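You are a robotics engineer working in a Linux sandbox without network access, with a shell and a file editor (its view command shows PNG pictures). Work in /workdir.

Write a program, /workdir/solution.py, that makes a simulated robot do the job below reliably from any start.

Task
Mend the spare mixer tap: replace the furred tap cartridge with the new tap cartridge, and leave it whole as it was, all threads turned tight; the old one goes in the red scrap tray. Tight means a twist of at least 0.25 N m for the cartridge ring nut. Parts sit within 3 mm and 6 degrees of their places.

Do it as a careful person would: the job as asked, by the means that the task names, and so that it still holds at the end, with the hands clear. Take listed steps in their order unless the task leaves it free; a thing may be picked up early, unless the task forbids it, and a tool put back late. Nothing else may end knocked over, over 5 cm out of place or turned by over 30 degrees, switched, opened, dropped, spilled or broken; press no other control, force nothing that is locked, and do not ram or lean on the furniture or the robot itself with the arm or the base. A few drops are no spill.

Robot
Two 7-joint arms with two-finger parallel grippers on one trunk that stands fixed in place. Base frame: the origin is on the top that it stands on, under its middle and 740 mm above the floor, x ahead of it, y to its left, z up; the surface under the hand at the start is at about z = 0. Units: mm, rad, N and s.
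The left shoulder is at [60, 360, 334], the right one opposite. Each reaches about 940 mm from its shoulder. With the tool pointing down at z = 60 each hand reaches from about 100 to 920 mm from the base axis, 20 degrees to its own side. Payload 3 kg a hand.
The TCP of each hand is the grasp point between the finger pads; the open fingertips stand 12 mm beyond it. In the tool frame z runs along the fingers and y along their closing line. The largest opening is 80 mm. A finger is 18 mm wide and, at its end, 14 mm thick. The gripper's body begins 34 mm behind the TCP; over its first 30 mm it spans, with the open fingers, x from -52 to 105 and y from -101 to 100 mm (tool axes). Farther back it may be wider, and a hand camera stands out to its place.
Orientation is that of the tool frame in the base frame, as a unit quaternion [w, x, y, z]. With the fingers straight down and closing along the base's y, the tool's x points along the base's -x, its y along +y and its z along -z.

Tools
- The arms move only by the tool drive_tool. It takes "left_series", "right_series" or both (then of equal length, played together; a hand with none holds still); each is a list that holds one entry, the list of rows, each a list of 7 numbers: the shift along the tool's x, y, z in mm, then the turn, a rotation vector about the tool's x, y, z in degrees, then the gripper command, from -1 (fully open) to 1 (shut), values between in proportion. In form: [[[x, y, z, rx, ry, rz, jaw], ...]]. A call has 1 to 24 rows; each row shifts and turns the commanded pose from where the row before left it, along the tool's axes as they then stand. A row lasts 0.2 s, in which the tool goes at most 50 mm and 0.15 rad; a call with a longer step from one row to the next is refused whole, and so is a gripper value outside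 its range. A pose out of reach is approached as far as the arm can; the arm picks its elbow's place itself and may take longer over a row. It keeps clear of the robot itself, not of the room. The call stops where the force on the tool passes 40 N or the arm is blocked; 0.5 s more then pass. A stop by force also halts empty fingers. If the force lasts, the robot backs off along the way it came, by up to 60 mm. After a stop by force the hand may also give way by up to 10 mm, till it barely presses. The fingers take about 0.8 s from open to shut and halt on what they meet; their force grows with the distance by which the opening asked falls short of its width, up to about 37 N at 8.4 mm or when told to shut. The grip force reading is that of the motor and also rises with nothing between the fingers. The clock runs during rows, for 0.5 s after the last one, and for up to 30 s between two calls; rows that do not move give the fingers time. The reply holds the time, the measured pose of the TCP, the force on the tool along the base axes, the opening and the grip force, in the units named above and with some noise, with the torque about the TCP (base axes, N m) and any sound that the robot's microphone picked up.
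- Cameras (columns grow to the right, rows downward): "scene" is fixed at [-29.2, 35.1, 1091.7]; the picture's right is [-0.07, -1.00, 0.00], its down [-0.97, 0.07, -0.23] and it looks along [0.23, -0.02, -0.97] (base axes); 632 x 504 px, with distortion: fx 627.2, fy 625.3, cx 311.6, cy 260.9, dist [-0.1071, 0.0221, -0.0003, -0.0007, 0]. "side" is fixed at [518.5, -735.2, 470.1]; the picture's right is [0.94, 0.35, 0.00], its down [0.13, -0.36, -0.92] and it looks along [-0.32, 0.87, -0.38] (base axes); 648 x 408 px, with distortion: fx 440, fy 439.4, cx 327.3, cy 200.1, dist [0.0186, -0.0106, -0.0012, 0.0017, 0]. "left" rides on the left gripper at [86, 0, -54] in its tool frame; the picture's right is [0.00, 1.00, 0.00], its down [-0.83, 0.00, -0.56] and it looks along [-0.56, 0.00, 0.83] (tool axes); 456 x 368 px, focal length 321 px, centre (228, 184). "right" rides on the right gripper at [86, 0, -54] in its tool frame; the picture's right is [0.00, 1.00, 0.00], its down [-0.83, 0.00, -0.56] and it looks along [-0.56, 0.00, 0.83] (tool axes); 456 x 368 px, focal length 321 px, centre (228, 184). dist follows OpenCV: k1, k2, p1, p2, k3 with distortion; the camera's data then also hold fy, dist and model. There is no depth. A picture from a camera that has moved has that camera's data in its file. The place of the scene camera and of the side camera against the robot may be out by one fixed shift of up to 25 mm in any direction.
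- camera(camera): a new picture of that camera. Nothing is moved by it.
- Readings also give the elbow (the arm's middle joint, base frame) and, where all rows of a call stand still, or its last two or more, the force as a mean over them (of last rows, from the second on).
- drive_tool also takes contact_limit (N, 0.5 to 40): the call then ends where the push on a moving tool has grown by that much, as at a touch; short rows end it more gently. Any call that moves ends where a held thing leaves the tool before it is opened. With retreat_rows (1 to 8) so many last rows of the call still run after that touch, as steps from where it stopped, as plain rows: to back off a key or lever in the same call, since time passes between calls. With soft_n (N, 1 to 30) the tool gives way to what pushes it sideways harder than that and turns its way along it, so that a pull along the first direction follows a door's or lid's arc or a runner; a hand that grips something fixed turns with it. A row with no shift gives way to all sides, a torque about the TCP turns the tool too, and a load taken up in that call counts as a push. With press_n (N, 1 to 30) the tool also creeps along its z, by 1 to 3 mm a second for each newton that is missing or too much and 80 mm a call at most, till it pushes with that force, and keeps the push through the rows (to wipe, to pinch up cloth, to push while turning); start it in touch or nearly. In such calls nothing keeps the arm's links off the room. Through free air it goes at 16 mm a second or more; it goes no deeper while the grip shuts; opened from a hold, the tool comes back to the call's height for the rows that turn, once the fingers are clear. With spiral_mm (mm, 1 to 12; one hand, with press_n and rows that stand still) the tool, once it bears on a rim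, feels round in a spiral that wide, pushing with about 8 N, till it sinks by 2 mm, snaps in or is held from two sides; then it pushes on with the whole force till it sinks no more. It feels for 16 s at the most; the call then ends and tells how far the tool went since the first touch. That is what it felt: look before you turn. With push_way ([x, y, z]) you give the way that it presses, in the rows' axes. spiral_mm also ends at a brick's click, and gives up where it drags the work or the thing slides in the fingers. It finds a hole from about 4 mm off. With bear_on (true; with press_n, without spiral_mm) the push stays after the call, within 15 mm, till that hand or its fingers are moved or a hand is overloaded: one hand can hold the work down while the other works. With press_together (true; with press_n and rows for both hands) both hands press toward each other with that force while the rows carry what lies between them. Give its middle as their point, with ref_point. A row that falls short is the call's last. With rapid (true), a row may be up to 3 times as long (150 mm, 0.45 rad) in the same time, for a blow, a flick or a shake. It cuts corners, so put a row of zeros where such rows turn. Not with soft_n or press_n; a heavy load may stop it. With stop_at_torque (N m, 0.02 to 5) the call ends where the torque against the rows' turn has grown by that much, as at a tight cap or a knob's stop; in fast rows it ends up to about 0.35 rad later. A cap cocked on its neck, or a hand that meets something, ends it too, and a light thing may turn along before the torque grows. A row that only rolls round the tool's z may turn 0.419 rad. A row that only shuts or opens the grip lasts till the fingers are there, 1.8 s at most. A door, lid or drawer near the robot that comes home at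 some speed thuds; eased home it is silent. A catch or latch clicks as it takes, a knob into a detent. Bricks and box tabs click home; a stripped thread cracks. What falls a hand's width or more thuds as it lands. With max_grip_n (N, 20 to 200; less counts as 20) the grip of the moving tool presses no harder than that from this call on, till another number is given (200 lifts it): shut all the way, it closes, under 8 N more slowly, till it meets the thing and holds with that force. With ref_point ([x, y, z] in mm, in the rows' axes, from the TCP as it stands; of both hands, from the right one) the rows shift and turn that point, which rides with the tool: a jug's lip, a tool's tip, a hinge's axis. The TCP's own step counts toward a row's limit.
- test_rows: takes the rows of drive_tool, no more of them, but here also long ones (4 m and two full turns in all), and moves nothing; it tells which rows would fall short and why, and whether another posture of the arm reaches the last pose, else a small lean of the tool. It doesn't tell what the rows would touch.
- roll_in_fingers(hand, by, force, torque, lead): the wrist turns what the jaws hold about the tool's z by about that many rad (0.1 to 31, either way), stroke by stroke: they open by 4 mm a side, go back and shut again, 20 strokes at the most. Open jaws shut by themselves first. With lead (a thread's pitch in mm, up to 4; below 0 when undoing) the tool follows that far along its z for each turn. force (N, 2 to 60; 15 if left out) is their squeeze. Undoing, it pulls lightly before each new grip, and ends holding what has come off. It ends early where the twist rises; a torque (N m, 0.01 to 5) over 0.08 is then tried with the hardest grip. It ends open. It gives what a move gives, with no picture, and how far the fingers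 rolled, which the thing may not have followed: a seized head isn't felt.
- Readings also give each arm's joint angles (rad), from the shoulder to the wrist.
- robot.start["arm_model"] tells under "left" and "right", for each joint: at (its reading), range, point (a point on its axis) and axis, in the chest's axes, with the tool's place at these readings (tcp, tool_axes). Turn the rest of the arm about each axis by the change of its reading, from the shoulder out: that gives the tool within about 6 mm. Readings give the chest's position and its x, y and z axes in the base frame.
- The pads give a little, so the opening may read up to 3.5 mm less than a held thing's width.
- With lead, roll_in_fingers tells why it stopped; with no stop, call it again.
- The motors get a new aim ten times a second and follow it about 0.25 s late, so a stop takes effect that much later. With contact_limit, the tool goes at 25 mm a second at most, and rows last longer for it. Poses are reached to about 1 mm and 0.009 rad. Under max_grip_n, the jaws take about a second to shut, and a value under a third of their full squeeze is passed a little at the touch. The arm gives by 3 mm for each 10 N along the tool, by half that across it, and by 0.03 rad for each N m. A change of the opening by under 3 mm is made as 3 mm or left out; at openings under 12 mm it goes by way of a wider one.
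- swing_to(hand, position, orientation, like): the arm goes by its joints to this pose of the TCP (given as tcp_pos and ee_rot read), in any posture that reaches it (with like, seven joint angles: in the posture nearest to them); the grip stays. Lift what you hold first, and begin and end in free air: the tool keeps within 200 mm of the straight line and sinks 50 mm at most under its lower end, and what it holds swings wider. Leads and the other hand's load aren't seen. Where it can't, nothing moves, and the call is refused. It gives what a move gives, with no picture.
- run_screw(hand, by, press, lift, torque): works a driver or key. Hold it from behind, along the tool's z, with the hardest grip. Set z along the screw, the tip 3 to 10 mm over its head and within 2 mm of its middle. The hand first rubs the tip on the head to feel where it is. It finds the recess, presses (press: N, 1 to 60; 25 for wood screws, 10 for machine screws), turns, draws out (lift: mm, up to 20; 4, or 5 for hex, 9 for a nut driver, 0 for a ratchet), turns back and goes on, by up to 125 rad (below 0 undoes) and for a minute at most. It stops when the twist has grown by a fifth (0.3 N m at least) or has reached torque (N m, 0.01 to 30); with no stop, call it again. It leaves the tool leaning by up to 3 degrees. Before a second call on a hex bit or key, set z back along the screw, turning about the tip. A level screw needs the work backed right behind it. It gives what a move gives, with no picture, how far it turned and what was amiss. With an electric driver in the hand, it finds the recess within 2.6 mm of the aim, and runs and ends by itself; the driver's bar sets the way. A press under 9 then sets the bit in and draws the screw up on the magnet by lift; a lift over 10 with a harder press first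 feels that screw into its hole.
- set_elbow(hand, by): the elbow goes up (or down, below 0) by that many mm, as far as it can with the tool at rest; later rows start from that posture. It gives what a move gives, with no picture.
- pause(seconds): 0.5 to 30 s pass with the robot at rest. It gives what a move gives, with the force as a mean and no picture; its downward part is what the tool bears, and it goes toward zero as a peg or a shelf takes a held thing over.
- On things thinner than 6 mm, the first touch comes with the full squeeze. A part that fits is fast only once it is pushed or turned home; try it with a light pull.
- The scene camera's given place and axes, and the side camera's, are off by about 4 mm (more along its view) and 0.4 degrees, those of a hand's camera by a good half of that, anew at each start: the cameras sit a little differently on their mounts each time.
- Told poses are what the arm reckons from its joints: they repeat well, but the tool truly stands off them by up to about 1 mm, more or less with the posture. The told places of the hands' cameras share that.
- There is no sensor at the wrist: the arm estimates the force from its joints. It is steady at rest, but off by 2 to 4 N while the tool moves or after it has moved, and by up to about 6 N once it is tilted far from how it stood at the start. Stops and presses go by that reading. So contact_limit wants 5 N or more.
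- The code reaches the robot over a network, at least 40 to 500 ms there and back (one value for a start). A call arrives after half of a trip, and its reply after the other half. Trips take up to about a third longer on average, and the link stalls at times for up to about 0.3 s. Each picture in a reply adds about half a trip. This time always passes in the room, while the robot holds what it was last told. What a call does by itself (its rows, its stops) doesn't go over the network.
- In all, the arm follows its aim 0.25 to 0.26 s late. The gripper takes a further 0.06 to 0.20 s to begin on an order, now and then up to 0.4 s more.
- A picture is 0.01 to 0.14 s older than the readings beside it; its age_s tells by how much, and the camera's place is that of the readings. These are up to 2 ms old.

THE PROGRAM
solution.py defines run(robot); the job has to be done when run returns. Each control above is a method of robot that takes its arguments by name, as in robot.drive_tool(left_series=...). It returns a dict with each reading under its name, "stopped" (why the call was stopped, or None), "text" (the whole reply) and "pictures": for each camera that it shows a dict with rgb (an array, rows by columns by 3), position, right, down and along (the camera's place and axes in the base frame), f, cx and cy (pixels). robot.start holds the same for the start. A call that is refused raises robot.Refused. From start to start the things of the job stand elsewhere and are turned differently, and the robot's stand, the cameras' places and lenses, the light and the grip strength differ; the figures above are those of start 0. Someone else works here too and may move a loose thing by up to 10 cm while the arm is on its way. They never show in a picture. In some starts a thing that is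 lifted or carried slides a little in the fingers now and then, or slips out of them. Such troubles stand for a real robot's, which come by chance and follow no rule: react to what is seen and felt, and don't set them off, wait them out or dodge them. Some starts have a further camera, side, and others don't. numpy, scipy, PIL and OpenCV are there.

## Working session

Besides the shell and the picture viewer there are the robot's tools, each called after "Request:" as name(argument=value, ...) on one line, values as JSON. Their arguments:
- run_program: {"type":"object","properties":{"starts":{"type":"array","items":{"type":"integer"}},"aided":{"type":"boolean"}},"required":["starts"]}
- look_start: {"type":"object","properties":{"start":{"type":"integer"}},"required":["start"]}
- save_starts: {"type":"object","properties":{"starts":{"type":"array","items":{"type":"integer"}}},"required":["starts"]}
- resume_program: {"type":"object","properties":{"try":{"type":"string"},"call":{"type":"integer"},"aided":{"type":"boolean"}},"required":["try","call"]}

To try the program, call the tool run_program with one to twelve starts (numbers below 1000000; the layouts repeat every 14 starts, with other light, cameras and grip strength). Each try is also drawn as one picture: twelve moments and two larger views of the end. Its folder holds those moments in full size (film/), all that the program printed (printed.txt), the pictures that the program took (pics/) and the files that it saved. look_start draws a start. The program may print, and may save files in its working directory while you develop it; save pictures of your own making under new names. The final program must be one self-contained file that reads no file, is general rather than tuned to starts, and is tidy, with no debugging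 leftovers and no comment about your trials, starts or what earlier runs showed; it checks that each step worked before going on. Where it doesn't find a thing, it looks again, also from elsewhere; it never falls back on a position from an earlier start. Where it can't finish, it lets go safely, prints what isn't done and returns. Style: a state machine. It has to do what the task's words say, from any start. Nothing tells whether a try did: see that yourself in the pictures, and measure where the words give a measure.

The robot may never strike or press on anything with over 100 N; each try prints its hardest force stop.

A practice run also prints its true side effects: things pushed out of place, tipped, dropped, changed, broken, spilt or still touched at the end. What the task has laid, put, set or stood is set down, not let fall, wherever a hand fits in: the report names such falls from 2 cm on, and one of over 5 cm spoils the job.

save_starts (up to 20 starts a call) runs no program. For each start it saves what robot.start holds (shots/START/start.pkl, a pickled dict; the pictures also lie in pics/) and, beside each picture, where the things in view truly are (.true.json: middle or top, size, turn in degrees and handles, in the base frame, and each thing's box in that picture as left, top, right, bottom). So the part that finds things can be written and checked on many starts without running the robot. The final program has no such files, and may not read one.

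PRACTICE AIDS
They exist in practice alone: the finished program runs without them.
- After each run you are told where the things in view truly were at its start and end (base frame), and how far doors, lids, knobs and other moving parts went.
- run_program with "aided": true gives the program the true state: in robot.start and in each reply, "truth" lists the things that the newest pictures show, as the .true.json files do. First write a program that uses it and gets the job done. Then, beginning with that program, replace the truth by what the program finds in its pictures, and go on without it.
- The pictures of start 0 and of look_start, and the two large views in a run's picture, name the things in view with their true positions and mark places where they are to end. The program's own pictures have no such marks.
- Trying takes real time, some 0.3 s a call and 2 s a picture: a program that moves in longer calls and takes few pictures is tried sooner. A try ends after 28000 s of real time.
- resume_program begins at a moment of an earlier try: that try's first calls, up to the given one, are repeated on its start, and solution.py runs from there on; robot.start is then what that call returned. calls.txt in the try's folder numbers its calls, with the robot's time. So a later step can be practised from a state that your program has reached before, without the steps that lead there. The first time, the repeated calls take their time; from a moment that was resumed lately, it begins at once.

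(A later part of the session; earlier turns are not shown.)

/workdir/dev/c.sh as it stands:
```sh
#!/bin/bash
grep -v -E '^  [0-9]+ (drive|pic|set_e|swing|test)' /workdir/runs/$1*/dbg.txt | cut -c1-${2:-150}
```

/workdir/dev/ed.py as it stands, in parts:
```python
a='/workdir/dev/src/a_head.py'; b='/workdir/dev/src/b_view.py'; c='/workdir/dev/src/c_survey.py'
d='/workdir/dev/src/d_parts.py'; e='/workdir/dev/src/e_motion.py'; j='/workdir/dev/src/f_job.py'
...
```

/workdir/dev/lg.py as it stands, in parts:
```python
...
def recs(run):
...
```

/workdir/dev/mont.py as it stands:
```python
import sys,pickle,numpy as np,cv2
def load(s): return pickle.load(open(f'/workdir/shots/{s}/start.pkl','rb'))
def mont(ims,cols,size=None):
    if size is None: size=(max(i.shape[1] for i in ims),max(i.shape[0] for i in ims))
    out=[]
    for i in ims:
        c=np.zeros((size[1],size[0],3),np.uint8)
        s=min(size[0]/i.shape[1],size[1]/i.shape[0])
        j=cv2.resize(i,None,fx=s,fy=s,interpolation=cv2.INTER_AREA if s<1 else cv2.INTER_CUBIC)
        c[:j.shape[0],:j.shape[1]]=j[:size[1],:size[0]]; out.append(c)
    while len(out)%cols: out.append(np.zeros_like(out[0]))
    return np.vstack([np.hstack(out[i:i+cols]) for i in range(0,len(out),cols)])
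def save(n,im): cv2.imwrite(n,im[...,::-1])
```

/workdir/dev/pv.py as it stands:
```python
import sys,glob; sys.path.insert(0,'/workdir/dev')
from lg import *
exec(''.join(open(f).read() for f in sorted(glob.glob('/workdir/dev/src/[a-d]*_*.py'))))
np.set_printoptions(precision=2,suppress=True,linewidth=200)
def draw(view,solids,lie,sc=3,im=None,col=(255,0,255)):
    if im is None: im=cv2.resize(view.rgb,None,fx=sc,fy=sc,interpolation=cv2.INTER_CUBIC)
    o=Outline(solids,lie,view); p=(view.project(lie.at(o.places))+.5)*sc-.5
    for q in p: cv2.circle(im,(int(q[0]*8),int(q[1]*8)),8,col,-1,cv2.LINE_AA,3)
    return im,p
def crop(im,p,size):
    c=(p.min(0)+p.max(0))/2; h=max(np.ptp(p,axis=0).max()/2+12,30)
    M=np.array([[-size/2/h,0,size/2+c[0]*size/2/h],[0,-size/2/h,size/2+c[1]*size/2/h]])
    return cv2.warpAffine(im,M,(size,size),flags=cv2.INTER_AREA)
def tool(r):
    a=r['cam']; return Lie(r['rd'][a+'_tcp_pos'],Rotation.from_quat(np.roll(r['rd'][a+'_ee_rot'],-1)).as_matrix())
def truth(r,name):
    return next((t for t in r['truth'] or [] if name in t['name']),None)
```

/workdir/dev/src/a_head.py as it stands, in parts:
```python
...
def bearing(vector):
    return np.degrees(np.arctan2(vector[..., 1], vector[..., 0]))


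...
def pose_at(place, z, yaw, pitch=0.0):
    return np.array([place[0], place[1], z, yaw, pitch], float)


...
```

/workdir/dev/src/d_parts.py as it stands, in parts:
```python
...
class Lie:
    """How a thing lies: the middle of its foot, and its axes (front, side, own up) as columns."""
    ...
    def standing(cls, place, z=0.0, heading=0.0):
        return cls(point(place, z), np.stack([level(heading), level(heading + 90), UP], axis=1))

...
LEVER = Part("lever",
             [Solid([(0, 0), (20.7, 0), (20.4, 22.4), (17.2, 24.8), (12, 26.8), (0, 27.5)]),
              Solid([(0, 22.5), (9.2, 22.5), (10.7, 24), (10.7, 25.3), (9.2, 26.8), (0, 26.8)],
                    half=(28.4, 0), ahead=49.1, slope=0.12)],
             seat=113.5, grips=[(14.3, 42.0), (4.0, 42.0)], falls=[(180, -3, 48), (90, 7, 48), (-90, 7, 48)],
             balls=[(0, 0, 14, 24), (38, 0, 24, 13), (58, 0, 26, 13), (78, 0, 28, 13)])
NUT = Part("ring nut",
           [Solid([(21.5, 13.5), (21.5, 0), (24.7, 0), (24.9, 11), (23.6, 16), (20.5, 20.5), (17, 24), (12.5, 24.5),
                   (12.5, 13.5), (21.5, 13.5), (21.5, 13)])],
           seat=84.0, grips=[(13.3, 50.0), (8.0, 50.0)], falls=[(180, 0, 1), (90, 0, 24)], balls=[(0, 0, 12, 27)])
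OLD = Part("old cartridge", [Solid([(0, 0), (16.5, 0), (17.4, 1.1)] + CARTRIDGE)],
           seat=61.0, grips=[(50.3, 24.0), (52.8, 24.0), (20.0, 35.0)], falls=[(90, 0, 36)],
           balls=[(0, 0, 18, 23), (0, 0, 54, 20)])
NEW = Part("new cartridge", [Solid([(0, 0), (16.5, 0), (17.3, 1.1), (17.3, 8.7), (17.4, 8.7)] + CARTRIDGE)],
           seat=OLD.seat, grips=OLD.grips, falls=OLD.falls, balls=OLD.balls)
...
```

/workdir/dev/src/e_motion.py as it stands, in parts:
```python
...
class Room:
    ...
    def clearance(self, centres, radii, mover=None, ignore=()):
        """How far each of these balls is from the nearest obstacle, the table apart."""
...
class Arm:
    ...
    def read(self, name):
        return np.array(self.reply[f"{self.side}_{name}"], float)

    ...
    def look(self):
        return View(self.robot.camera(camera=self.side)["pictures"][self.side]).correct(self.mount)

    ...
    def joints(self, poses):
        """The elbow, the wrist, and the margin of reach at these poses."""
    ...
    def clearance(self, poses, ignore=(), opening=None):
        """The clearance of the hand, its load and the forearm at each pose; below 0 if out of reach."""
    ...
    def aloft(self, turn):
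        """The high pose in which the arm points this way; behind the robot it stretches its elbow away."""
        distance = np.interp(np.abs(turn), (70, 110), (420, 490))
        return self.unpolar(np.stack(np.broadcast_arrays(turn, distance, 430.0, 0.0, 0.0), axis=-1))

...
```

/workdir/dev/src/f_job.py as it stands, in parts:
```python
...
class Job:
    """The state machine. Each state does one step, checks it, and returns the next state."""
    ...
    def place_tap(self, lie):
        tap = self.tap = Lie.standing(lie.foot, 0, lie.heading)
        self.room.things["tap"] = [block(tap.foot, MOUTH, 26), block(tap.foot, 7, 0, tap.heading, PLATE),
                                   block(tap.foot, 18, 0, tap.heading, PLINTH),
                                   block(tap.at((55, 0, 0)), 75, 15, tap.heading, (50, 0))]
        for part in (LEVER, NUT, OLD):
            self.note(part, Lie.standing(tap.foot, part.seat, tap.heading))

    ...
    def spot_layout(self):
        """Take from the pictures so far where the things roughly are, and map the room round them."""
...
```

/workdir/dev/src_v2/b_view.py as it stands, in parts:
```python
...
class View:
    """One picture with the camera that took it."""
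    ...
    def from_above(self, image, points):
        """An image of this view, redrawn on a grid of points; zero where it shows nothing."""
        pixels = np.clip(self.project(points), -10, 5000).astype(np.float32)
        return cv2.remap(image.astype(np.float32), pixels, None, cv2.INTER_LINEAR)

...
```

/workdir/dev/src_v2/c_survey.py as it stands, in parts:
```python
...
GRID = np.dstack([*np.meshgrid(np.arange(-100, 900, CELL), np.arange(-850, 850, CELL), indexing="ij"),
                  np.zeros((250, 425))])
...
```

```bash
cd /workdir; cat dev/lg.py dev/stub.py; ls runs/039_start44/pics; cat dev/t21.py | head -40
```

```text
import pickle,glob,cv2,numpy as np,sys
sys.path.insert(0,'/workdir/dev')
from mont import mont,save
def recs(run):
    d=glob.glob(f'/workdir/runs/{run}*')[0] if not run.startswith('/') else run
    out=[]
    try: f=open(d+'/log.pkl','rb')
    except FileNotFoundError: return out
    while True:
        try: r=pickle.load(f)
        except EOFError: break
        r['pic']['rgb']=cv2.imdecode(r['pic']['rgb'],1)[...,::-1].copy(); r['run']=d.split('/')[-1]; out.append(r)
    return out
def show(rs,cols,sc,out='/workdir/dev/m1.png'):
    ims=[]
    for r in rs:
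        i=r.get('im',r['pic']['rgb']); i=cv2.rotate(i,cv2.ROTATE_180) if r['cam'] in('left','right') else i.copy()
        cv2.putText(i,f"{r['run'][:3]}:{r['n']} {r['stack'][1]} {r.get('note','')}",(5,i.shape[0]-8),0,.55*i.shape[1]/456,(255,255,0),1); ims.append(i)
    save(out,mont(ims,cols,(int(456*sc),int(368*sc))))
if __name__=='__main__':
    rs=recs(sys.argv[1]); ns=[int(a) for a in sys.argv[4:]]
    show([r for r in rs if not ns or r['n'] in ns],int(sys.argv[2]),float(sys.argv[3]))

NAMES={LEVER:'mixer lever',NUT:'cartridge ring nut',OLD:'furred tap cartridge',NEW:'new tap cartridge'}
def true_lie(spy,part):
    t=spy.truth[NAMES[part]]; c=np.array(t['centre'],float)
    if t['tilt']>8: raise Stuck(f'tilted {t}')
    if part is LEVER:
        h=t['yaw']-90; return Lie.standing(c-34*level(h),round(c[2]-16),h)
    return Lie.standing(c,max(0,c[2]-part.height/2-.5))
def _tap(s,arm,views):
    return Lie.standing(s.robot.truth['cartridge ring nut']['centre'],0,s.robot.truth['mixer lever']['yaw']-90)
def _held(s,arm): arm.look()
def _loose(s,arm,part):
    arm.look(); s.note(part,true_lie(s.robot,part))
def _find(s,part):
    lie=s.lies.get(part) or true_lie(s.robot,part)
    for arm in (s.arm,*s.arms):
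        P=[p for pitch in (0,-15,-30) for p in s.yaws_by_room(arm,lie.foot,190.,pitch,())[:2]]
        if P and s.reach(s.bring_out(arm),P,0): break
    arm.look(); s.note(part,true_lie(s.robot,part)); return s.lies[part]
OFF={}; VERBOSE=False
Job.see_lever_on_tap=_tap; Job.see_held=_held; Job.see_loose=_loose; Job.find=_find
Job.aim_off=lambda s,part: np.array(OFF.get(part,(0,0,0)),float)
def run(robot):
    Job(Spy(robot,VERBOSE)).run()
000_left.json
000_left.png
000_right.json
000_right.png
000_scene.json
000_scene.png
000_side.json
000_side.png
017_scene.json
017_scene.png
019_right.json
019_right.png
022_right.json
022_right.png
026_right.json
026_right.png
035_right.json
035_right.png
040_right.json
040_right.png
045_right.json
045_right.png
049_right.json
049_right.png
052_right.json
052_right.png
053_scene.json
053_scene.png
from pv import *
import pickle
M=pickle.load(open('mounts3.pkl','rb')); H={NUT:[],LEVER:[]}; Tb=[]; Tp=[]
for run in M:
  if run<'031': continue
  for r in recs(run):
    if r['cam']=='scene': continue
    T=tool(r); o=r['rd'][r['cam']+'_opening']
    for part,nm in((NUT,'ring nut'),(LEVER,'lever')):
        t=truth(r,nm)
        if not t or t['tilt']>2: continue
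        h=t['yaw']-90; c=np.array(t['centre'])-34*level(h)*(part is LEVER); z=c[2]-(12.4 if part is NUT else 15.8)
        if apart(c,T.foot)>8 or abs(T.axes[2,2])<.995: continue
        v=View(r['pic']).correct(M[run])
        if abs(o-part.width)<3 and T.foot[2]-z<25: H[part].append((v,T,h,z))
        elif part is NUT and z<2: Tb.append((v,Lie.standing(c),T))
        elif part is NUT and r['stack'][1]=='check_seat' and T.foot[2]<175 and truth(r,'lever')['centre'][2]<60: Tp.append((v,Lie.standing(c,0),z))
print(len(H[NUT]),len(H[LEVER]),len(Tb),len(Tp))
def held(S,part):
    E=[]
    for v,T,h,z in H[part]:
        fs=[fit(S,Lie.standing(T.foot,T.foot[2]-part.grip-d,h),[v],(0,2,4,0,0,0),T) for d in(0,3.5,7)]
        f=max(fs,key=lambda f:f.gain*(1.12 if f is fs[0] else 1)); E.append((f.lie.foot[2]-z,T.local(f.lie.foot)[1],f.share,f.gain))
    E=np.array(E); print(part.name,'held dz,y,share,gain mean',E.mean(0),'sd',E.std(0),'max',abs(E).max(0),'min',E.min(0))
def table(S):
    E=[]
    for v,l,T in Tb:
        f=search(S,[Lie(l.foot+[3,-2,0])],v,14,(5,5,0,0,0,0)); E.append([*((f.lie.foot-l.foot)@T.axes)[:2],f.share])
    E=np.array(E); print(' table',E.mean(0),E.std(0),abs(E).max(0),E.min(0))
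    E=[]
    for v,l,z in Tp:
        f=best_of(fit(S,Lie.standing(l.foot,z+d),[v],(.3,.3,3,0,0,0)) for d in(0,4.5)); E.append([f.lie.foot[2]-z,f.share])
    E=np.array(E); print(' tap',E.mean(0),E.std(0),abs(E).max(0),E.min(0))
held(LEVER.solids,LEVER); held(NUT.solids,NUT); table(NUT.solids)
for kz in (9.6,10.2,10.8):
    S=[Solid([(21.5, 13.5), (21.5, 0), (24.7, 0), (24.9, kz),(24.5,kz+.1),(24.5,kz+1), (23.6, 16), (20.5, 20.5), (17, 24), (12.5, 24.5),(12.5, 13.5), (21.5, 13.5), (21.5, 13)])]
    print(kz); held(S,NUT); table(S)
```

```bash
cd /workdir/dev; cat pv.py; cat > t22.py <<'E'
import sys,pickle; sys.path.insert(0,'/workdir')
from lg import *
exec(open('/workdir/dev/src/a_head.py').read()+''.join(open(f).read() for f in sorted(glob.glob('/workdir/dev/src/[b-y]_*.py'))))
class R: start=pickle.load(open('/workdir/shots/44/start.pkl','rb')); Refused=Exception
J=Job(R); rs={r['n']:View(r['pic']) for r in recs('039_start44')}
P=R.start['pictures']
J.overheads=[rs[13],View(P['scene'])]; J.close_views=[View(P['left']),View(P['right']),rs[15],rs[18]]
J.spot_layout(); rough=J.tap.foot; print(rough)
J.place_tap(Lie.standing((210,290),0,90)); J.measured=True
for v in J.overheads+[rs[44]]: v.origin=v.told_origin+J.tap.foot-rough
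J.overheads.append(rs[44]); J.close_views+=[rs[n] for n in (21,28,32,37,40,43)]
J.spot_layout()
print(J.tray.foot,{p.name:l.foot for p,l in J.lies.items()})
def im(a): return cv2.applyColorMap(np.clip(a*2,0,255).astype(np.uint8),cv2.COLORMAP_VIRIDIS)[::-1,::-1]
ims=[im(J.room.to_wall),im(J.room.to_clutter[0]),im(J.room.to_clutter[6]),im(J.room.to_clutter[12])]
ims+=[J.overheads[0].from_above(J.overheads[0].rgb,GRID).astype(np.uint8)[::-1,::-1,::-1],(255*J.overheads[0].from_above(J.overheads[0].table,GRID)).astype(np.uint8)[::-1,::-1,None].repeat(3,2)]
cv2.imwrite('m1.png',np.vstack([np.hstack(ims[:2]),np.hstack(ims[2:4]),np.hstack(ims[4:])]))
E
python3 t22.py
```

```text
import sys,glob; sys.path.insert(0,'/workdir/dev')
from lg import *
exec(''.join(open(f).read() for f in sorted(glob.glob('/workdir/dev/src/[a-d]*_*.py'))))
np.set_printoptions(precision=2,suppress=True,linewidth=200)
def draw(view,solids,lie,sc=3,im=None,col=(255,0,255)):
    if im is None: im=cv2.resize(view.rgb,None,fx=sc,fy=sc,interpolation=cv2.INTER_CUBIC)
    o=Outline(solids,lie,view); p=(view.project(lie.at(o.places))+.5)*sc-.5
    for q in p: cv2.circle(im,(int(q[0]*8),int(q[1]*8)),8,col,-1,cv2.LINE_AA,3)
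    return im,p
def crop(im,p,size):
    c=(p.min(0)+p.max(0))/2; h=max(np.ptp(p,axis=0).max()/2+12,30)
    M=np.array([[-size/2/h,0,size/2+c[0]*size/2/h],[0,-size/2/h,size/2+c[1]*size/2/h]])
    return cv2.warpAffine(im,M,(size,size),flags=cv2.INTER_AREA)
def tool(r):
    a=r['cam']; return Lie(r['rd'][a+'_tcp_pos'],Rotation.from_quat(np.roll(r['rd'][a+'_ee_rot'],-1)).as_matrix())
def truth(r,name):
    return next((t for t in r['truth'] or [] if name in t['name']),None)
[212. 310.   0.]
[ 206. -210.    0.] {'new cartridge': array([328., 298.,   0.]), 'lever': array([210. , 290. , 113.5]), 'ring nut': array([210., 290.,  84.]), 'old cartridge': array([210., 290.,  61.])}
```

View /workdir/dev/m1.png

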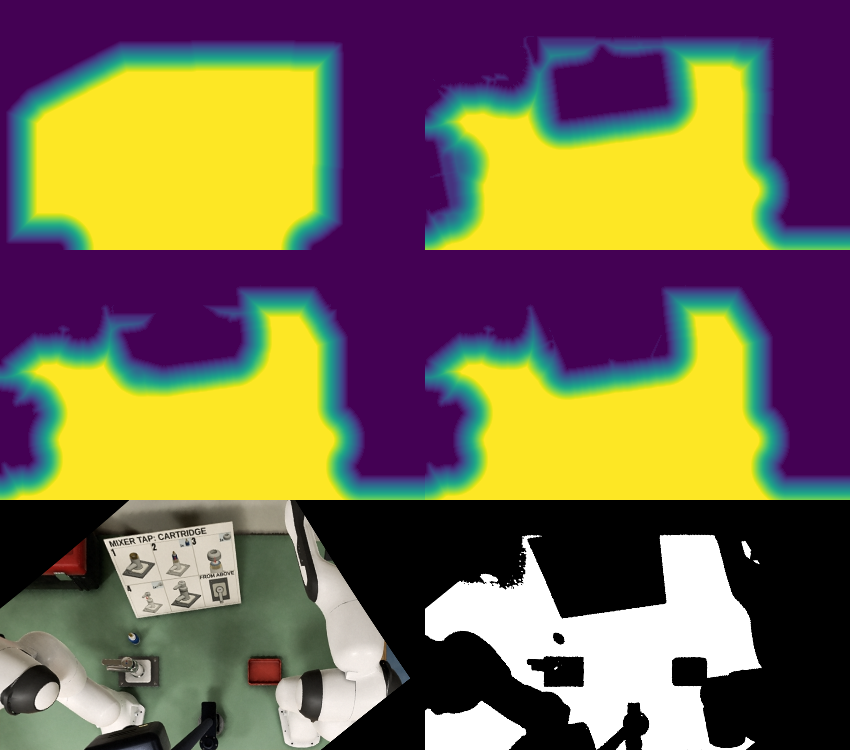

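```bash
cd /workdir/dev; cat >> t22.py <<'E'
np.set_printoptions(precision=0,suppress=True,linewidth=220)
arm,oth=J.arms; print(arm.side); oth.pose=oth.aloft(150.); arm.pose=pose_at((210,290),175,102)
J.place_tap(Lie.standing((211,288),0,90))
yaws = bearing(J.tap.foot - arm.shoulder) + arm.twist_middle + np.arange(-140, 141, 10.0); print(yaws)
ig=["tap"] + [part.name for part in (LEVER, NUT, OLD, NEW)]
for z in (175,97.3):
  poses = np.array([pose_at(J.tap.foot, z, yaw) for yaw in yaws])
  print(z,arm.clearance(poses,ig,66)); print('  noarms',arm.clearance(poses,ig+['arms'],66)); print('  reach',arm.joints(poses)[2])
E
python3 t22.py; grep -h -E 'window|lever turns' ../runs/038_start3[0128]/dbg.txt
```

```text
[212. 310.   0.]
[ 206. -210.    0.] {'new cartridge': array([328., 298.,   0.]), 'lever': array([210. , 290. , 113.5]), 'ring nut': array([210., 290.,  84.]), 'old cartridge': array([210., 290.,  61.])}
right
[-18.  -8.   2.  12.  22.  32.  42.  52.  62.  72.  82.  92. 102. 112. 122. 132. 142. 152. 162. 172. 182. 192. 202. 212. 222. 232. 242. 252. 262.]
175 [ 1.  7. 15. 15. 15. 15. 10.  5.  4.  3.  1.  3.  9. 15. 15. 15. 15. 15. 15. 15. 15. 15. 14.  6.  1.  1.  5.  4.  7.]
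  noarms [ 1.  7. 17. 30. 28. 18. 10.  5.  4.  3.  1.  3.  9. 19. 31. 44. 44. 44. 44. 44. 38. 25. 14.  6.  1.  1.  5.  4.  7.]
  reach [10. 20. 30. 40. 50. 60. 70. 79. 79. 79. 79. 79. 79. 79. 79. 79. 79. 79. 79. 79. 79. 79. 70. 60. 50. 40. 30. 20. 10.]
97.3 [ 1.  7. 10. 10. 10. 10. 10.  5.  4.  3.  1.  3.  9. 10. 10. 10. 10. 10. 10. 10. 10. 10. 10.  6.  1.  1.  5.  4.  7.]
  noarms [ 1.  7. 17. 30. 28. 18. 10.  5.  4.  3.  1.  3.  9. 19. 31. 36. 36. 36. 36. 36. 36. 25. 14.  6.  1.  1.  5.  4.  7.]
  reach [10. 20. 30. 40. 50. 60. 70. 79. 79. 79. 79. 79. 79. 79. 79. 79. 79. 79. 79. 79. 79. 79. 70. 60. 50. 40. 30. 20. 10.]
    window (225, 140, 80) [102. 192.]
    window (175, 140, 80) [102. 207.]
    window (97.3, 120, 66.0) [117. 197.]
    window (225, 140, 80) [101.8 191.8]
    window (175, 140, 80) [101.8 206.8]
    window (97.3, 120, 66.0) [117. 197.]
    window (225, 140, 80) [107.1 187.1]
    window (175, 140, 80) [107.1 202.1]
    window (97.3, 120, 66.0) [117. 197.]
    window (225, 140, 80) [ 46.7 186.7]
    window (175, 140, 80) [ 46.7 186.7]
    window (97.3, 120, 66.0) [ 56.6 176.6]
```

```bash
cd /workdir/dev; cat >> t22.py <<'E'
L=oth.limbs
for k in range(5):
    oth.limbs=lambda: L()[k:k+1]
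    print(k,arm.clearance(poses,ig,66))
E
python3 t22.py | tail -5; ./c.sh 039_start48 170 | tail -60; cat ../runs/039_start48/printed.txt
```

```text
0 [ 1.  7. 10. 10. 10. 10. 10.  5.  4.  3.  1.  3.  9. 10. 10. 10. 10. 10. 10. 10. 10. 10. 10.  6.  1.  1.  5.  4.  7.]
1 [ 1.  7. 17. 30. 28. 18. 10.  5.  4.  3.  1.  3.  9. 19. 31. 36. 36. 36. 36. 36. 36. 25. 14.  6.  1.  1.  5.  4.  7.]
2 [ 1.  7. 17. 30. 28. 18. 10.  5.  4.  3.  1.  3.  9. 19. 31. 36. 36. 36. 36. 36. 36. 25. 14.  6.  1.  1.  5.  4.  7.]
3 [ 1.  7. 17. 30. 28. 18. 10.  5.  4.  3.  1.  3.  9. 19. 31. 36. 36. 36. 36. 36. 36. 25. 14.  6.  1.  1.  5.  4.  7.]
4 [ 1.  7. 17. 30. 28. 18. 10.  5.  4.  3.  1.  3.  9. 19. 31. 36. 36. 36. 36. 36. 36. 25. 14.  6.  1.  1.  5.  4.  7.]
182 t304 SCRAP old cartridge right
    189 see_held  [-1.1 -1.2 51.1] up 0.3 share 0.43
    195 shows_in_tray True  share 0.43
195 t322 FETCH new cartridge right
    200 see_again True new cartridge [194.8 -53.6   0. ] h1 t0 share 0.53
    203 see_again True new cartridge [194.4 -53.9   0. ] h-1 t0 share 0.57
    207 see_held  [ 0.1 -0.9 50.2] up -0.4 share 0.51
207 t338 MOUNT new cartridge right
   DROPPED new cartridge [217.9  10.3 165.2  34.5  -0.1]
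211 t343 RECOVER new cartridge right
214 t348 SEARCH new cartridge right
    219 guesses  [([183.0, -23.0, 17.0], 90, 0.5), ([280.0, 86.0, 24.0], 90, 0.17)] share 0.15
    223 confirm  new cartridge [183.2 -22.4  17.3] h-72 t90 share 0.49
223 t358 FETCH new cartridge right
    227 see_again True new cartridge [182.7 -21.8  17.3] h-72 t90 share 0.58
    229 see_again True new cartridge [183.3 -21.3  17.3] h-72 t90 share 0.46
    233 see_held  [18.2 -0.3  4.9] up 76.4 share 0.47
233 t373 MOUNT new cartridge right
233 t373 PARK new cartridge right
    237 see_held  [18.1 -1.2  4.7] up 76.3 share 0.28
238 t384 RECOVER new cartridge right
    241 see_held  [18.7 -1.5  4.6] up 75.9 share 0.23
241 t386 MOUNT new cartridge right
241 t386 PARK new cartridge right
    256 see_held  [18.2 -1.3  4.7] up 75.8 share 0.24
261 t404 SEARCH new cartridge right
    269 guesses  [([197.0, -29.0, 17.0], 90, 0.53)] share 0.17
    273 confirm  new cartridge [197.4 -27.3  17.3] h-174 t90 share 0.49
273 t417 FETCH new cartridge right
    278 see_again True new cartridge [197.5 -27.6  17.3] h-174 t90 share 0.58
    281 see_again True new cartridge [197.8 -27.8  17.3] h-174 t90 share 0.64
    285 see_held  [17.3 -1.4  9.7] up 64.4 share 0.57
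285 t436 MOUNT new cartridge right
285 t436 PARK new cartridge right
    288 see_held  [17.4 -1.4  9.5] up 64.7 share 0.42
293 t451 SEARCH new cartridge right
    300 guesses  [([186.0, -48.0, 17.0], 90, 0.46)] share 0.46
    305 confirm  new cartridge [186.2 -46.9  17.3] h-180 t90 share 0.43
305 t463 FETCH new cartridge right
    309 see_again True new cartridge [185.9 -47.4  17.3] h-180 t90 share 0.48
    312 see_again True new cartridge [186.6 -49.7  17.3] h-179 t90 share 0.45
    316 see_held  [17.5 -0.9 -4. ] up 106.7 share 0.43
316 t479 MOUNT new cartridge right
316 t479 PARK new cartridge right
    326 see_held  [16.9 -1.2 -3.9] up 107.6 share 0.50
327 t487 RECOVER new cartridge right
   DROPPED new cartridge [ 199.4  -20.9   82.  -279.2   24.7]
330 t491 RECOVER new cartridge right
333 t496 SEARCH new cartridge right
    338 guesses  [([198.0, -31.0, 17.0], 90, 0.57)] share 0.57
    343 confirm  new cartridge [199.3 -29.3  17.3] h-184 t90 share 0.47
343 t509 FETCH new cartridge right
    347 see_again True new cartridge [198.4 -28.9  17.3] h-184 t90 share 0.50
    351 see_again True new cartridge [198.2 -28.   17.3] h-184 t90 share 0.45
    356 see_held  [-21.    0.2   6.3] up -77.7 share 0.47
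356 t528 MOUNT new cartridge right
356 t528 PARK new cartridge right
    362 see_held  [-21.3  -0.9   6.3] up -77.5 share 0.51
365 t548 RECOVER new cartridge right
368 t553 FETCH new cartridge right
fetch: dropped
Looking for the lever.
mount: dropped
Looking for the new cartridge.
park: the right arm was stopped: out of reach
Looking for the new cartridge.
Looking for the new cartridge.
park: the right arm was stopped: out of reach
recover: dropped
Looking for the new cartridge.
park: the right arm was stopped: stopped in row 2 (right hand): the force on the tool passed its limit at 40 N (the readings are from after the stop); the commanded pose is now the measured one
Traceback (most recent call last):
  File "solution.py", line 1802, in run
    JOB[0]=Job(Spy(robot)); JOB[0].TROUBLES=30; JOB[0].run()
                                                ~~~~~~~~~~^^
  File "solution.py", line 967, in run
    state = getattr(self, state.name.lower())()
  File "solution.py", line 1771, in g
    return f(s)
  File "solution.py", line 1051, in fetch
    part, lie = self.part, self.lies[self.part]
                           ~~~~~~~~~^^^^^^^^^^^
KeyError: <<run_path>.Part object at 0x7fd80a367820>
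```

```bash
cd /workdir/dev; awk '$1>=223 || /^[0-9]/ || /^    /' ../runs/039_start48/dbg.txt | awk '/^223 /{p=1} p' | grep -v -E ' pic ' | cut -c1-170 | head -170
```

```text
223 t358 FETCH new cartridge right
  224 drive r t360 [184.8 -37.1 105.1] 150.2 -0.1 F[-0.3 -0.7  2.4] Mz-0.03 o69.1 g0 q3 0.3  
  226 drive r t362 [145.8 -29.3 103.4] -170.0 -12.0 F[ 1.6 -0.3 -0.8] Mz0.13 o69.1 g0 q3 0.4  
    227 see_again True new cartridge [182.7 -21.8  17.3] h-72 t90 share 0.58
  228 drive r t366 [157.4 -26.9  44.6] -170.1 -11.9 F[-1.1 -0.8  0.9] Mz0.15 o69.1 g0 q3 0.3  
    229 see_again True new cartridge [183.3 -21.3  17.3] h-72 t90 share 0.46
  230 drive r t369 [164.  -24.8  17.1] -170.1 -11.9 F[-2.1 -2.6  0.6] Mz0.22 o69.1 g0 q3 0.3  
  231 drive r t371 [164.  -24.8  17.1] -170.1 -12.0 F[-2.2 -2.6  0.7] Mz0.23 o33.2 g40 q3 0.3  
  232 drive r t373 [164.4 -24.6  57.3] -170.1 -12.0 F[-2.3 -0.3 -2.2] Mz-0.1 o33.2 g40 q3 0.3  
    233 see_held  [18.2 -0.3  4.9] up 76.4 share 0.47
233 t373 MOUNT new cartridge right
233 t373 PARK new cartridge right
  235 drive r t380 [187.9 -45.7  65.1] 100.3 28.6 F[-1.   1.2 -1.5] Mz0.19 o33.2 g40 q3 1.1  
  236 set_e r t381 [187.9 -45.4  65.1] 100.2 28.5 F[-1.3 -0.1 -0.4] Mz0.15 o33.2 g40 q3 1.1  ['right hand out of reach, approached as far as the arm can: row 1']
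    237 see_held  [18.1 -1.2  4.7] up 76.3 share 0.28
  238 drive r t384 [188.4 -45.7  46.2] 100.3 28.4 F[-0.9  0.1  2.1] Mz0.24 o33.2 g40 q3 0.8  ['right hand out of reach, approached as far as the arm can: row 7 (row 7: jo
238 t384 RECOVER new cartridge right
  239 drive r t385 [188.4 -45.7  46.2] 100.3 28.4 F[-0.9  0.2  2.1] Mz0.24 o33.2 g40 q3 0.8  
  240 drive r t386 [188.6 -45.   71. ] 100.4 28.5 F[ 0.2 -0.7 -1. ] Mz0.08 o33.2 g40 q3 0.7  
    241 see_held  [18.7 -1.5  4.6] up 75.9 share 0.23
241 t386 MOUNT new cartridge right
241 t386 PARK new cartridge right
  242 test short ['row 11 (row 11: joint 4, 6 at its end (1 is at the shoulder); short by 21.0 mm and 0.0 rad; another posture of the arm reaches the last pose)']
  243 test short ['row 11 (row 11: joint 4, 6 at its end (1 is at the shoulder); short by 20.0 mm and 0.0 rad; another posture of the arm reaches the last pose)']
  244 test short ['row 11 (row 11: joint 4, 6 at its end (1 is at the shoulder); short by 20.0 mm and 0.0 rad; another posture of the arm reaches the last pose)']
  245 test short ['row 11 (row 11: joint 4, 6 at its end (1 is at the shoulder); short by 21.0 mm and 0.0 rad; another posture of the arm reaches the last pose)']
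  246 test short ['row 11 (row 11: joint 4, 6 at its end (1 is at the shoulder); short by 20.0 mm and 0.0 rad; another posture of the arm reaches the last pose)']
  247 test short ['row 11 (row 11: joint 6 at its end (1 is at the shoulder); short by 16.0 mm and 0.0 rad; another posture of the arm reaches the last pose)']
  248 test short ['row 11 (row 11: joint 6 at its end (1 is at the shoulder); short by 16.0 mm and 0.0 rad; another posture of the arm reaches the last pose)']
  249 test short ['row 11 (row 11: joint 6 at its end (1 is at the shoulder); short by 16.0 mm and 0.0 rad; another posture of the arm reaches the last pose)']
  250 test short ['row 11 (row 11: joint 6 at its end (1 is at the shoulder); short by 16.0 mm and 0.0 rad; another posture of the arm reaches the last pose)']
  251 test short ['row 11 (row 11: joint 6 at its end (1 is at the shoulder); short by 16.0 mm and 0.0 rad; another posture of the arm reaches the last pose)']
  253 drive r t392 [198.4 -21.   66.1] 100.0 28.4 F[ 0.  -0.3 -0.4] Mz0.24 o33.2 g39 q3 0.6  
  254 set_e r t393 [198.5 -20.8  66. ] 100.2 28.5 F[ 0.4 -1.  -0.1] Mz0.18 o33.2 g40 q3 0.6  ['right hand out of reach, approached as far as the arm can: row 1']
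  255 drive r t394 [198.5 -21.4  64.9] 100.2 28.5 F[ 0.3 -1.8  1. ] Mz0.19 o33.2 g40 q3 0.6  
    256 see_held  [18.2 -1.3  4.7] up 75.8 share 0.24
  257 drive r t398 [198.5 -21.5  24.7] 99.6 27.9 F[-0.3 -1.8  0.4] Mz0.12 o33.2 g40 q3 0.7  
  258 drive r t400 [198.8 -21.4  24.6] 100.1 27.9 F[-0.9 -1.8  1.1] Mz0.08 o59.2 g0 q3 0.7  
  259 drive r t401 [200.9 -37.9  55.1] 100.1 27.9 F[-0.7  1.3  0. ] Mz0.05 o59.2 g0 q3 0.8  
  260 drive r t403 [202.  -38.4 105.3] 100.1 27.9 F[-0.4 -0.6 -1.1] Mz0.07 o59.2 g0 q3 0.6  
  261 drive r t404 [201.  -37.7 104.6] 99.5 27.9 F[ 0.6  0.1 -0.2] Mz0.13 o59.2 g0 q3 0.6  
261 t404 SEARCH new cartridge right
  262 drive r t406 [201.  -37.7 104.6] 99.5 27.9 F[ 0.6  0.1 -0.3] Mz0.14 o80.0 g0 q3 0.6  
  263 test short ['row 6, 7, 8, 9, 10 (row 6: joint 6, 7 at its end (1 is at the shoulder); short by 7.0 mm and 0.07 rad; another posture of the arm reaches the last p
  264 test short ['row 3, 4, 5, 6, 7, 8, 9, 10, 11 (row 3: joint 6, 7 at its end (1 is at the shoulder); short by 7.0 mm and 0.14 rad; another posture of the arm reach
  266 drive r t408 [191.9 -56.8 182.8] 74.8 -15.0 F[ 0.4  2.9 -0.1] Mz-0.06 o80.0 g0 q3 2.0  
  267 set_e r t410 [191.6 -56.3 181.8] 74.9 -15.2 F[ 0.  -0.4  0.6] Mz-0.14 o80.0 g0 q3 2.5  
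  268 drive r t411 [190.6 -56.3 183.1] 74.9 -15.2 F[ 0.8 -1.   0.1] Mz-0.14 o80.0 g0 q3 2.5  
    269 guesses  [([197.0, -29.0, 17.0], 90, 0.53)] share 0.17
  270 drive r t413 [190.6 -56.3 183.1] 74.9 -15.2 F[ 0.8 -1.   0.1] Mz-0.14 o80.0 g0 q3 2.5  
  272 drive r t417 [193.3 -10.9 105.5] -165.0 -14.4 F[-0.7 -0.7  2.3] Mz0.14 o80.0 g0 q3 2.2  
    273 confirm  new cartridge [197.4 -27.3  17.3] h-174 t90 share 0.49
273 t417 FETCH new cartridge right
  274 drive r t420 [193.4 -10.9 105.7] -165.2 -14.4 F[-0.6 -0.7  2.3] Mz0.13 o69.1 g0 q3 2.2  
  276 drive r t423 [186.   29.6  98.4] 100.8 -24.5 F[0.5 0.7 1. ] Mz-0.25 o69.1 g0 q3 2.4  
  277 drive r t424 [186.6  28.6  96.3] 100.8 -25.2 F[ 0.2  0.5 -0.4] Mz-0.21 o69.1 g0 q3 2.4  
    278 see_again True new cartridge [197.5 -27.6  17.3] h-174 t90 share 0.58
  279 drive r t428 [190.4   3.5  42.2] 100.8 -25.1 F[0.6 0.9 0.8] Mz-0.05 o69.1 g0 q3 2.5  
  280 drive r t429 [191.9   3.7  42.4] 100.4 -25.1 F[-0.7  1.1 -0.1] Mz0.08 o69.1 g0 q3 2.5  
    281 see_again True new cartridge [197.8 -27.8  17.3] h-174 t90 share 0.64
  282 drive r t431 [194.7  -8.6  17.4] 100.4 -25.1 F[-1.6  0.4  2.1] Mz0.02 o69.1 g0 q3 2.5  
  283 drive r t434 [194.7  -8.6  17.4] 100.4 -25.1 F[-2.   0.2  2.4] Mz0.03 o33.8 g42 q3 2.5  
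  284 drive r t436 [194.8  -8.4  57.3] 100.4 -25.1 F[-1.4  0.3 -1.4] Mz-0.02 o33.8 g42 q3 2.5  
    285 see_held  [17.3 -1.4  9.7] up 64.4 share 0.57
285 t436 MOUNT new cartridge right
285 t436 PARK new cartridge right
  287 drive r t442 [186.8 -46.9  66.7] 99.8 29.4 F[-1.3  2.1 -2. ] Mz0.1 o33.8 g42 q3 2.6  
    288 see_held  [17.4 -1.4  9.5] up 64.7 share 0.42
  289 drive r t446 [187.  -46.9  25. ] 99.8 29.3 F[ 0.3 -1.7  2.4] Mz0.28 o33.8 g42 q3 2.4 stopped in row 15 (right hand): the force on the tool change 
  290 drive r t448 [187.  -46.8  25. ] 99.8 29.3 F[ 0.3 -1.6  2.2] Mz0.28 o59.8 g0 q3 2.4  
  291 drive r t449 [190.3 -63.9  54.9] 99.8 29.3 F[-0.1 -0.6 -1.4] Mz0.23 o59.8 g0 q3 2.4  
  292 drive r t450 [191.  -63.3 105.9] 99.8 29.3 F[-1.6  0.9 -1.2] Mz0.07 o59.8 g0 q3 2.3  
  293 drive r t451 [190.  -63.5 104.6] 99.8 29.3 F[-0.9  0.9 -0.1] Mz0.12 o59.8 g0 q3 2.3  
293 t451 SEARCH new cartridge right
  294 drive r t452 [190.  -63.5 104.6] 99.8 29.3 F[-0.9  1.  -0.1] Mz0.11 o79.7 g0 q3 2.3  
  295 test short ['row 4, 5, 6, 7, 8, 9, 10, 11 (row 4: joint 5, 6 at its end (1 is at the shoulder); short by 9.0 mm and 0.244 rad; another posture of the arm reaches
  297 drive r t455 [180.4 -81.9 183.3] 75.1 -15.1 F[-0.6  2.9 -0.2] Mz-0.06 o79.7 g0 q3 2.7  
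  298 drive r t456 [177.9 -82.  182.1] 74.7 -15.3 F[1.3 1.7 0.1] Mz-0.01 o79.7 g0 q3 2.7  
  299 drive r t457 [179.1 -81.1 183.1] 75.1 -14.7 F[-0.4 -0.5 -0.3] Mz-0.17 o79.7 g0 q3 2.6  
    300 guesses  [([186.0, -48.0, 17.0], 90, 0.46)] share 0.46
  301 drive r t459 [179.1 -81.1 183.1] 75.3 -14.8 F[-0.4 -0.6 -0.3] Mz-0.18 o79.7 g0 q3 2.6  
  303 drive r t462 [183.5 -29.2 104.8] 165.3 -14.6 F[-2.3 -1.9  1.5] Mz0.16 o79.7 g0 q3 2.2  
  304 drive r t463 [184.9 -30.2 105.4] 164.8 -14.9 F[-2.  -1.3  1.4] Mz0.15 o79.7 g0 q3 2.2  
    305 confirm  new cartridge [186.2 -46.9  17.3] h-180 t90 share 0.43
305 t463 FETCH new cartridge right
  306 drive r t465 [184.9 -30.2 105.4] 164.8 -14.9 F[-2.  -1.3  1.3] Mz0.15 o68.8 g0 q3 2.2  
  308 drive r t468 [186.6 -44.7 103.8] 94.4 12.2 F[-0.2  1.3  1.5] Mz0.14 o68.8 g0 q3 2.0  
    309 see_again True new cartridge [185.9 -47.4  17.3] h-180 t90 share 0.48
  310 drive r t472 [185.6 -33.4  44.7] 94.6 12.0 F[0.8 0.1 1.4] Mz0.09 o68.8 g0 q3 0.6  
  311 drive r t473 [184.5 -33.3  44.5] 94.6 12.0 F[ 0.8 -0.6  0.3] Mz0.08 o68.8 g0 q3 0.6  
    312 see_again True new cartridge [186.6 -49.7  17.3] h-179 t90 share 0.45
  313 drive r t475 [184.4 -29.7  16.8] 95.7 12.1 F[ 0.4 -1.2  0.8] Mz0.24 o68.8 g0 q3 0.5  
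  314 drive r t477 [184.4 -29.8  17.3] 95.7 12.1 F[-0.  -0.4  0.2] Mz0.26 o33.2 g42 q3 0.5  
  315 drive r t479 [184.2 -29.1  57.3] 95.7 12.1 F[-0.2  0.5 -1.7] Mz-0.01 o33.2 g42 q3 0.7  
    316 see_held  [17.5 -0.9 -4. ] up 106.7 share 0.43
316 t479 MOUNT new cartridge right
316 t479 PARK new cartridge right
  317 test short ['row 11 (row 11: joint 4, 6 at its end (1 is at the shoulder); short by 36.0 mm and 0.0 rad; another posture of the arm reaches the last pose)']
  318 test short ['row 11 (row 11: joint 4, 6 at its end (1 is at the shoulder); short by 36.0 mm and 0.0 rad; another posture of the arm reaches the last pose)']
  319 test short ['row 11 (row 11: joint 4, 6 at its end (1 is at the shoulder); short by 36.0 mm and 0.0 rad; another posture of the arm reaches the last pose)']
  320 test short ['row 10, 11 (row 10: joint 6 at its end (1 is at the shoulder); short by 10.0 mm and 0.017 rad; another posture of the arm reaches the last pose)']
  321 test short ['row 9, 10, 11 (row 9: joint 6 at its end (1 is at the shoulder); short by 4.0 mm and 0.0 rad; another posture of the arm reaches the last pose)']
  322 test short ['row 11 (row 11: joint 6 at its end (1 is at the shoulder); short by 36.0 mm and 0.0 rad; another posture of the arm reaches the last pose)']
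  323 test short ['row 11 (row 11: joint 6 at its end (1 is at the shoulder); short by 30.0 mm and 0.0 rad; another posture of the arm reaches the last pose)']
  325 drive r t486 [198.2 -22.4  60.6] 80.6 24.8 F[-0.7  0.7  0.3] Mz0.27 o33.2 g42 q3 0.5  
    326 see_held  [16.9 -1.2 -3.9] up 107.6 share 0.50
  327 drive r t487 [199.4 -20.9  56.9] 80.8 24.7 F[-0.2  0.2 -0.3] Mz0.27 o33.2 g42 q3 0.4  ['right hand out of reach, approached as far as the arm can: row 2 (row 2: joi
327 t487 RECOVER new cartridge right
  328 drive r t488 [199.4 -21.1  56.9] 80.6 24.7 F[-0.2  0.2 -0.3] Mz0.31 o33.2 g42 q3 0.4  
  329 drive r t490 [199.  -21.9  81.1] 80.6 24.6 F[1.  0.3 0.5] Mz0.24 o36.3 g0 q3 0.5  
   DROPPED new cartridge [ 199.4  -20.9   82.  -279.2   24.7]
  330 drive r t491 [199.2 -21.7  81.1] 80.6 24.6 F[1.1 0.3 0.5] Mz0.24 o0.0 g30 q3 0.5  
330 t491 RECOVER new cartridge right
  331 drive r t492 [199.2 -21.7  81.1] 80.6 24.7 F[1.  0.3 0.5] Mz0.24 o0.0 g30 q3 0.5  
  332 drive r t494 [199.2 -21.7  81.1] 80.6 24.6 F[1.  0.3 0.5] Mz0.24 o40.0 g0 q3 0.5  
  333 drive r t496 [199.2 -21.9 141.3] 80.6 24.5 F[-1.4 -0.1 -0.8] Mz0.17 o40.0 g0 q3 0.5  
333 t496 SEARCH new cartridge right
  334 drive r t497 [199.2 -21.8 141.2] 80.6 24.5 F[-1.5 -0.  -0.9] Mz0.17 o80.0 g0 q3 0.5  
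  336 drive r t501 [182.4 -52.7 182.2] 59.8 -15.4 F[-0.2  3.   0.4] Mz0.14 o80.0 g0 q3 -0.8  
  337 set_e r t502 [182.4 -52.8 182.2] 59.8 -15.4 F[-0.4  1.8  0.1] Mz0.11 o80.0 g0 q3 -0.7  
    338 guesses  [([198.0, -31.0, 17.0], 90, 0.57)] share 0.57
  339 drive r t504 [182.4 -52.7 182.3] 59.8 -15.3 F[-0.4  1.7  0.1] Mz0.11 o80.0 g0 q3 -0.7  
  341 drive r t508 [202.  -14.2 104.5] -164.9 -14.7 F[-1.3 -1.3  3.3] Mz0.23 o80.0 g0 q3 -0.7  
  342 drive r t509 [201.3 -12.  104.6] -165.1 -14.7 F[ 0.3 -2.1  1.6] Mz0.17 o80.0 g0 q3 -0.7  
    343 confirm  new cartridge [199.3 -29.3  17.3] h-184 t90 share 0.47
343 t509 FETCH new cartridge right
  344 drive r t511 [201.3 -12.1 104.5] -165.1 -15.2 F[-0.3 -2.5  0.8] Mz0.15 o69.1 g0 q3 -0.7  
  346 drive r t514 [205.2   8.9 102.8] -98.8 12.0 F[-2.  -0.3  0.1] Mz-0.04 o69.1 g0 q3 -0.4  
    347 see_again True new cartridge [198.4 -28.9  17.3] h-184 t90 share 0.50
  348 drive r t518 [201.7  -3.1  43.9] -99.4 12.0 F[-0.6  0.5  1.7] Mz0.08 o69.1 g0 q3 -0.4  
  349 drive r t519 [203.   -2.8  45.1] -99.4 12.0 F[ 0.7 -1.1  0.6] Mz0.05 o69.1 g0 q3 -0.4  
  350 drive r t520 [202.5  -3.8  44.6] -99.4 12.0 F[0.1 0.8 1.5] Mz0.01 o69.1 g0 q3 -0.4  
    351 see_again True new cartridge [198.2 -28.   17.3] h-184 t90 share 0.45
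  352 drive r t522 [201.1  -8.9  16.9] -98.9 12.1 F[-0.1  1.4  0.5] Mz0.02 o69.1 g0 q3 -0.3  
  353 drive r t523 [201.3  -7.9  17.2] -99.0 12.1 F[-1.1  0.6  0.5] Mz-0.04 o69.1 g0 q3 -0.3  
  354 drive r t526 [201.3  -7.8  17.7] -98.9 12.1 F[-0.6  1.2  1.4] Mz-0.04 o33.2 g41 q3 -0.3  
  355 drive r t528 [201.2  -8.5  57.7] -98.9 12.1 F[-0.3  0.  -3.5] Mz-0.04 o33.2 g41 q3 -0.3  
    356 see_held  [-21.    0.2   6.3] up -77.7 share 0.47
356 t528 MOUNT new cartridge right
356 t528 PARK new cartridge right
  358 drive r t533 [200.9  -8.8 156.8] -99.0 11.9 F[-0.5  2.2 -1.6] Mz0.03 o33.2 g41 q3 -0.3  
  359 drive r t538 [199.2 -22.4 157.2] 100.3 -53.8 F[ 1.6 -0.2  1.4] Mz-0.32 o33.2 g40 q3 -0.6  
  360 drive r t540 [200.3 -22.6  66.6] 100.1 -53.8 F[-0.1 -1.8  1.5] Mz-0.07 o33.2 g41 q3 -0.6  
  361 set_e r t541 [200.3 -22.6  66.6] 99.8 -53.9 F[ 1.  -0.1 -0.9] Mz-0.17 o33.2 g40 q3 -0.1  
    362 see_held  [-21.3  -0.9   6.3] up -77.5 share 0.51
  363 drive r t546 [200.7 -22.2  26.7] 99.8 -53.9 F[-1.1  1.3  1.7] Mz0.01 o33.2 g40 q3 -0.1 stopped in row 15 (right hand): the force on the tool change 
  364 drive r t547 [200.6 -22.2  26.6] 99.8 -53.9 F[-1.   1.1  1.4] Mz0.01 o59.5 g0 q3 -0.1  
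  365 drive r t548 [198.  -15.2  32.2] 99.8 -53.9 F[ 0.5 -0.8 -0.7] Mz-0.34 o59.5 g0 q3 -0.1 stopped in row 2 (right hand): the force on the tool passed  ['stops so far: 
365 t548 RECOVER new cartridge right
  366 drive r t549 [198.1 -15.3  32.2] 99.8 -53.9 F[ 0.5 -0.8 -0.7] Mz-0.34 o59.5 g0 q3 -0.1  ['stops so far: 1, the hardest at 40 N']
  367 drive r t550 [198.1 -15.3  32.2] 99.8 -53.9 F[ 0.5 -0.8 -0.7] Mz-0.35 o75.6 g0 q3 -0.1  ['stops so far: 1, the hardest at 40 N']
  368 drive r t553 [198.1 -15.5  92.4] 99.8 -53.9 F[-0.9 -1.1 -1.2] Mz-0.05 o75.6 g0 q3 -0.1  ['stops so far: 1, the hardest at 40 N']
368 t553 FETCH new cartridge right
```

```bash
cd /workdir/dev; ./c.sh 039_start42 140 | grep -v -E 'see_held|see_again|see_tap|window|lever turns' ; cat ../runs/039_start42/printed.txt | cut -c1-150; grep ' pic ' ../runs/039_start42/dbg.txt | tail -2 | cut -c1-220
```

```text
0 t0 SURVEY  
18 t52 MEASURE_TAP  right
51 t77 FETCH lever right
63 t96 PARK lever right
   DROPPED lever [ 331.1   74.8   95.9 -300.    -0.3]
67 t105 RECOVER lever right
70 t110 SEARCH lever right
    75 guesses  [([343.0, 77.0, 0.0], 0, 0.46)] share 0.11
    79 confirm  lever [342.9  76.9   0. ] h61 t0 share 0.45
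79 t124 UNSCREW ring nut right
151 t255 PARK ring nut right
   DROPPED ring nut [402.9 313.5  94.5 180.   -0.1]
155 t264 RECOVER ring nut right
158 t269 SEARCH ring nut right
    162 guesses  [([408.0, 302.0, 24.0], 180, 0.36), ([293.0, 294.0, 31.0], 90, 0.34), ([496.0, 442.0, 25.0], 90, 0.24)] share 0.34
    170 confirm  ring nut [403.6 303.3   0. ] h1 t0 share 0.43
170 t288 FETCH old cartridge right
181 t307 SCRAP old cartridge right
    192 shows_in_tray True  share 0.49
192 t322 FETCH new cartridge right
203 t339 MOUNT new cartridge right
   DROPPED new cartridge [ 172.    -4.2  165.2 -194.4    0. ]
206 t343 RECOVER new cartridge right
209 t348 SEARCH new cartridge right
    214 guesses  [([181.0, 22.0, 17.0], 90, 0.63)] share 0.11
    218 confirm  new cartridge [181.3  22.4  17.3] h-191 t90 share 0.53
218 t359 FETCH new cartridge right
   DROPPED new cartridge [ 186.1   43.    41.3 -106.2   22. ]
228 t376 RECOVER new cartridge right
231 t381 SEARCH new cartridge right
    236 guesses  [([182.0, 21.0, 17.0], 90, 0.61)] share 0.10
    240 confirm   share -0.00
    248 guesses  [([194.0, 71.0, 17.0], 90, 0.59)] share 0.16
    252 confirm  new cartridge [193.7  71.2  17.3] h-181 t90 share 0.58
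252 t412 FETCH new cartridge right
264 t430 MOUNT new cartridge right
264 t430 PARK new cartridge right
268 t440 RECOVER new cartridge right
271 t442 MOUNT new cartridge right
271 t442 PARK new cartridge right
293 t456 SEARCH new cartridge right
    298 guesses  [([222.0, 67.0, 0.0], 0, 0.51)] share 0.12
    302 confirm  new cartridge [222.6  66.9   0. ] h1 t0 share 0.51
302 t467 FETCH new cartridge right
312 t483 MOUNT new cartridge right
    330 check_seat True  share 0.48
330 t508 FETCH ring nut right
   DROPPED ring nut [403.3 302.6  45.3 -28.6   0. ]
345 t531 RECOVER ring nut right
348 t536 SEARCH ring nut right
    352 guesses  [([400.0, 302.0, 24.0], 180, 0.38), ([292.0, 320.0, 31.0], 90, 0.3), ([494.0, 429.0, 25.0], 90, 0.27)] share 0.27
    361 confirm  ring nut [395.4 302.4   0. ] h-4 t0 share 0.43
361 t552 FETCH ring nut right
375 t571 MOUNT ring nut right
377 t572 RECOVER ring nut right
380 t577 SEARCH ring nut right
    386 guesses  [([466.0, 292.0, 0.0], 0, 0.41), ([293.0, 320.0, 31.0], 90, 0.33), ([485.0, 428.0, 25.0], 90, 0.26)] share 0.22
    393 confirm  ring nut [466.2 292.6   0. ] h1 t0 share 0.38
393 t598 FETCH ring nut right
409 t624 MOUNT ring nut right
409 t624 PARK ring nut right
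409 t624 GIVE_UP ring nut right
409 t624 PARK ring nut right
park: dropped
Looking for the lever.
park: dropped
Looking for the ring nut.
mount: dropped
Looking for the new cartridge.
fetch: dropped
Looking for the new cartridge.
park: the right arm was stopped: out of reach
Looking for the new cartridge.
fetch: dropped
Looking for the ring nut.
mount: the part has slipped
Looking for the ring nut.
Giving up: there is no room for the ring nut.
Not done: the ring nut is not fitted; the lever is not fitted
  405 pic right ['see_again', 'g'] new ta [260, 240, 95] -22 0 | cartri [466, 292, 13] -180 0 | mixer  [358, 107, 16] 151 0 | furred [245, -263, 38] 142 0
  409 pic right ['lift', 'fetch'] new ta [260, 240, 95] -22 0 | cartri [466, 293, 52] -180 0 | mixer  [358, 107, 16] 151 0 | furred [245, -263, 38] 142 0
```

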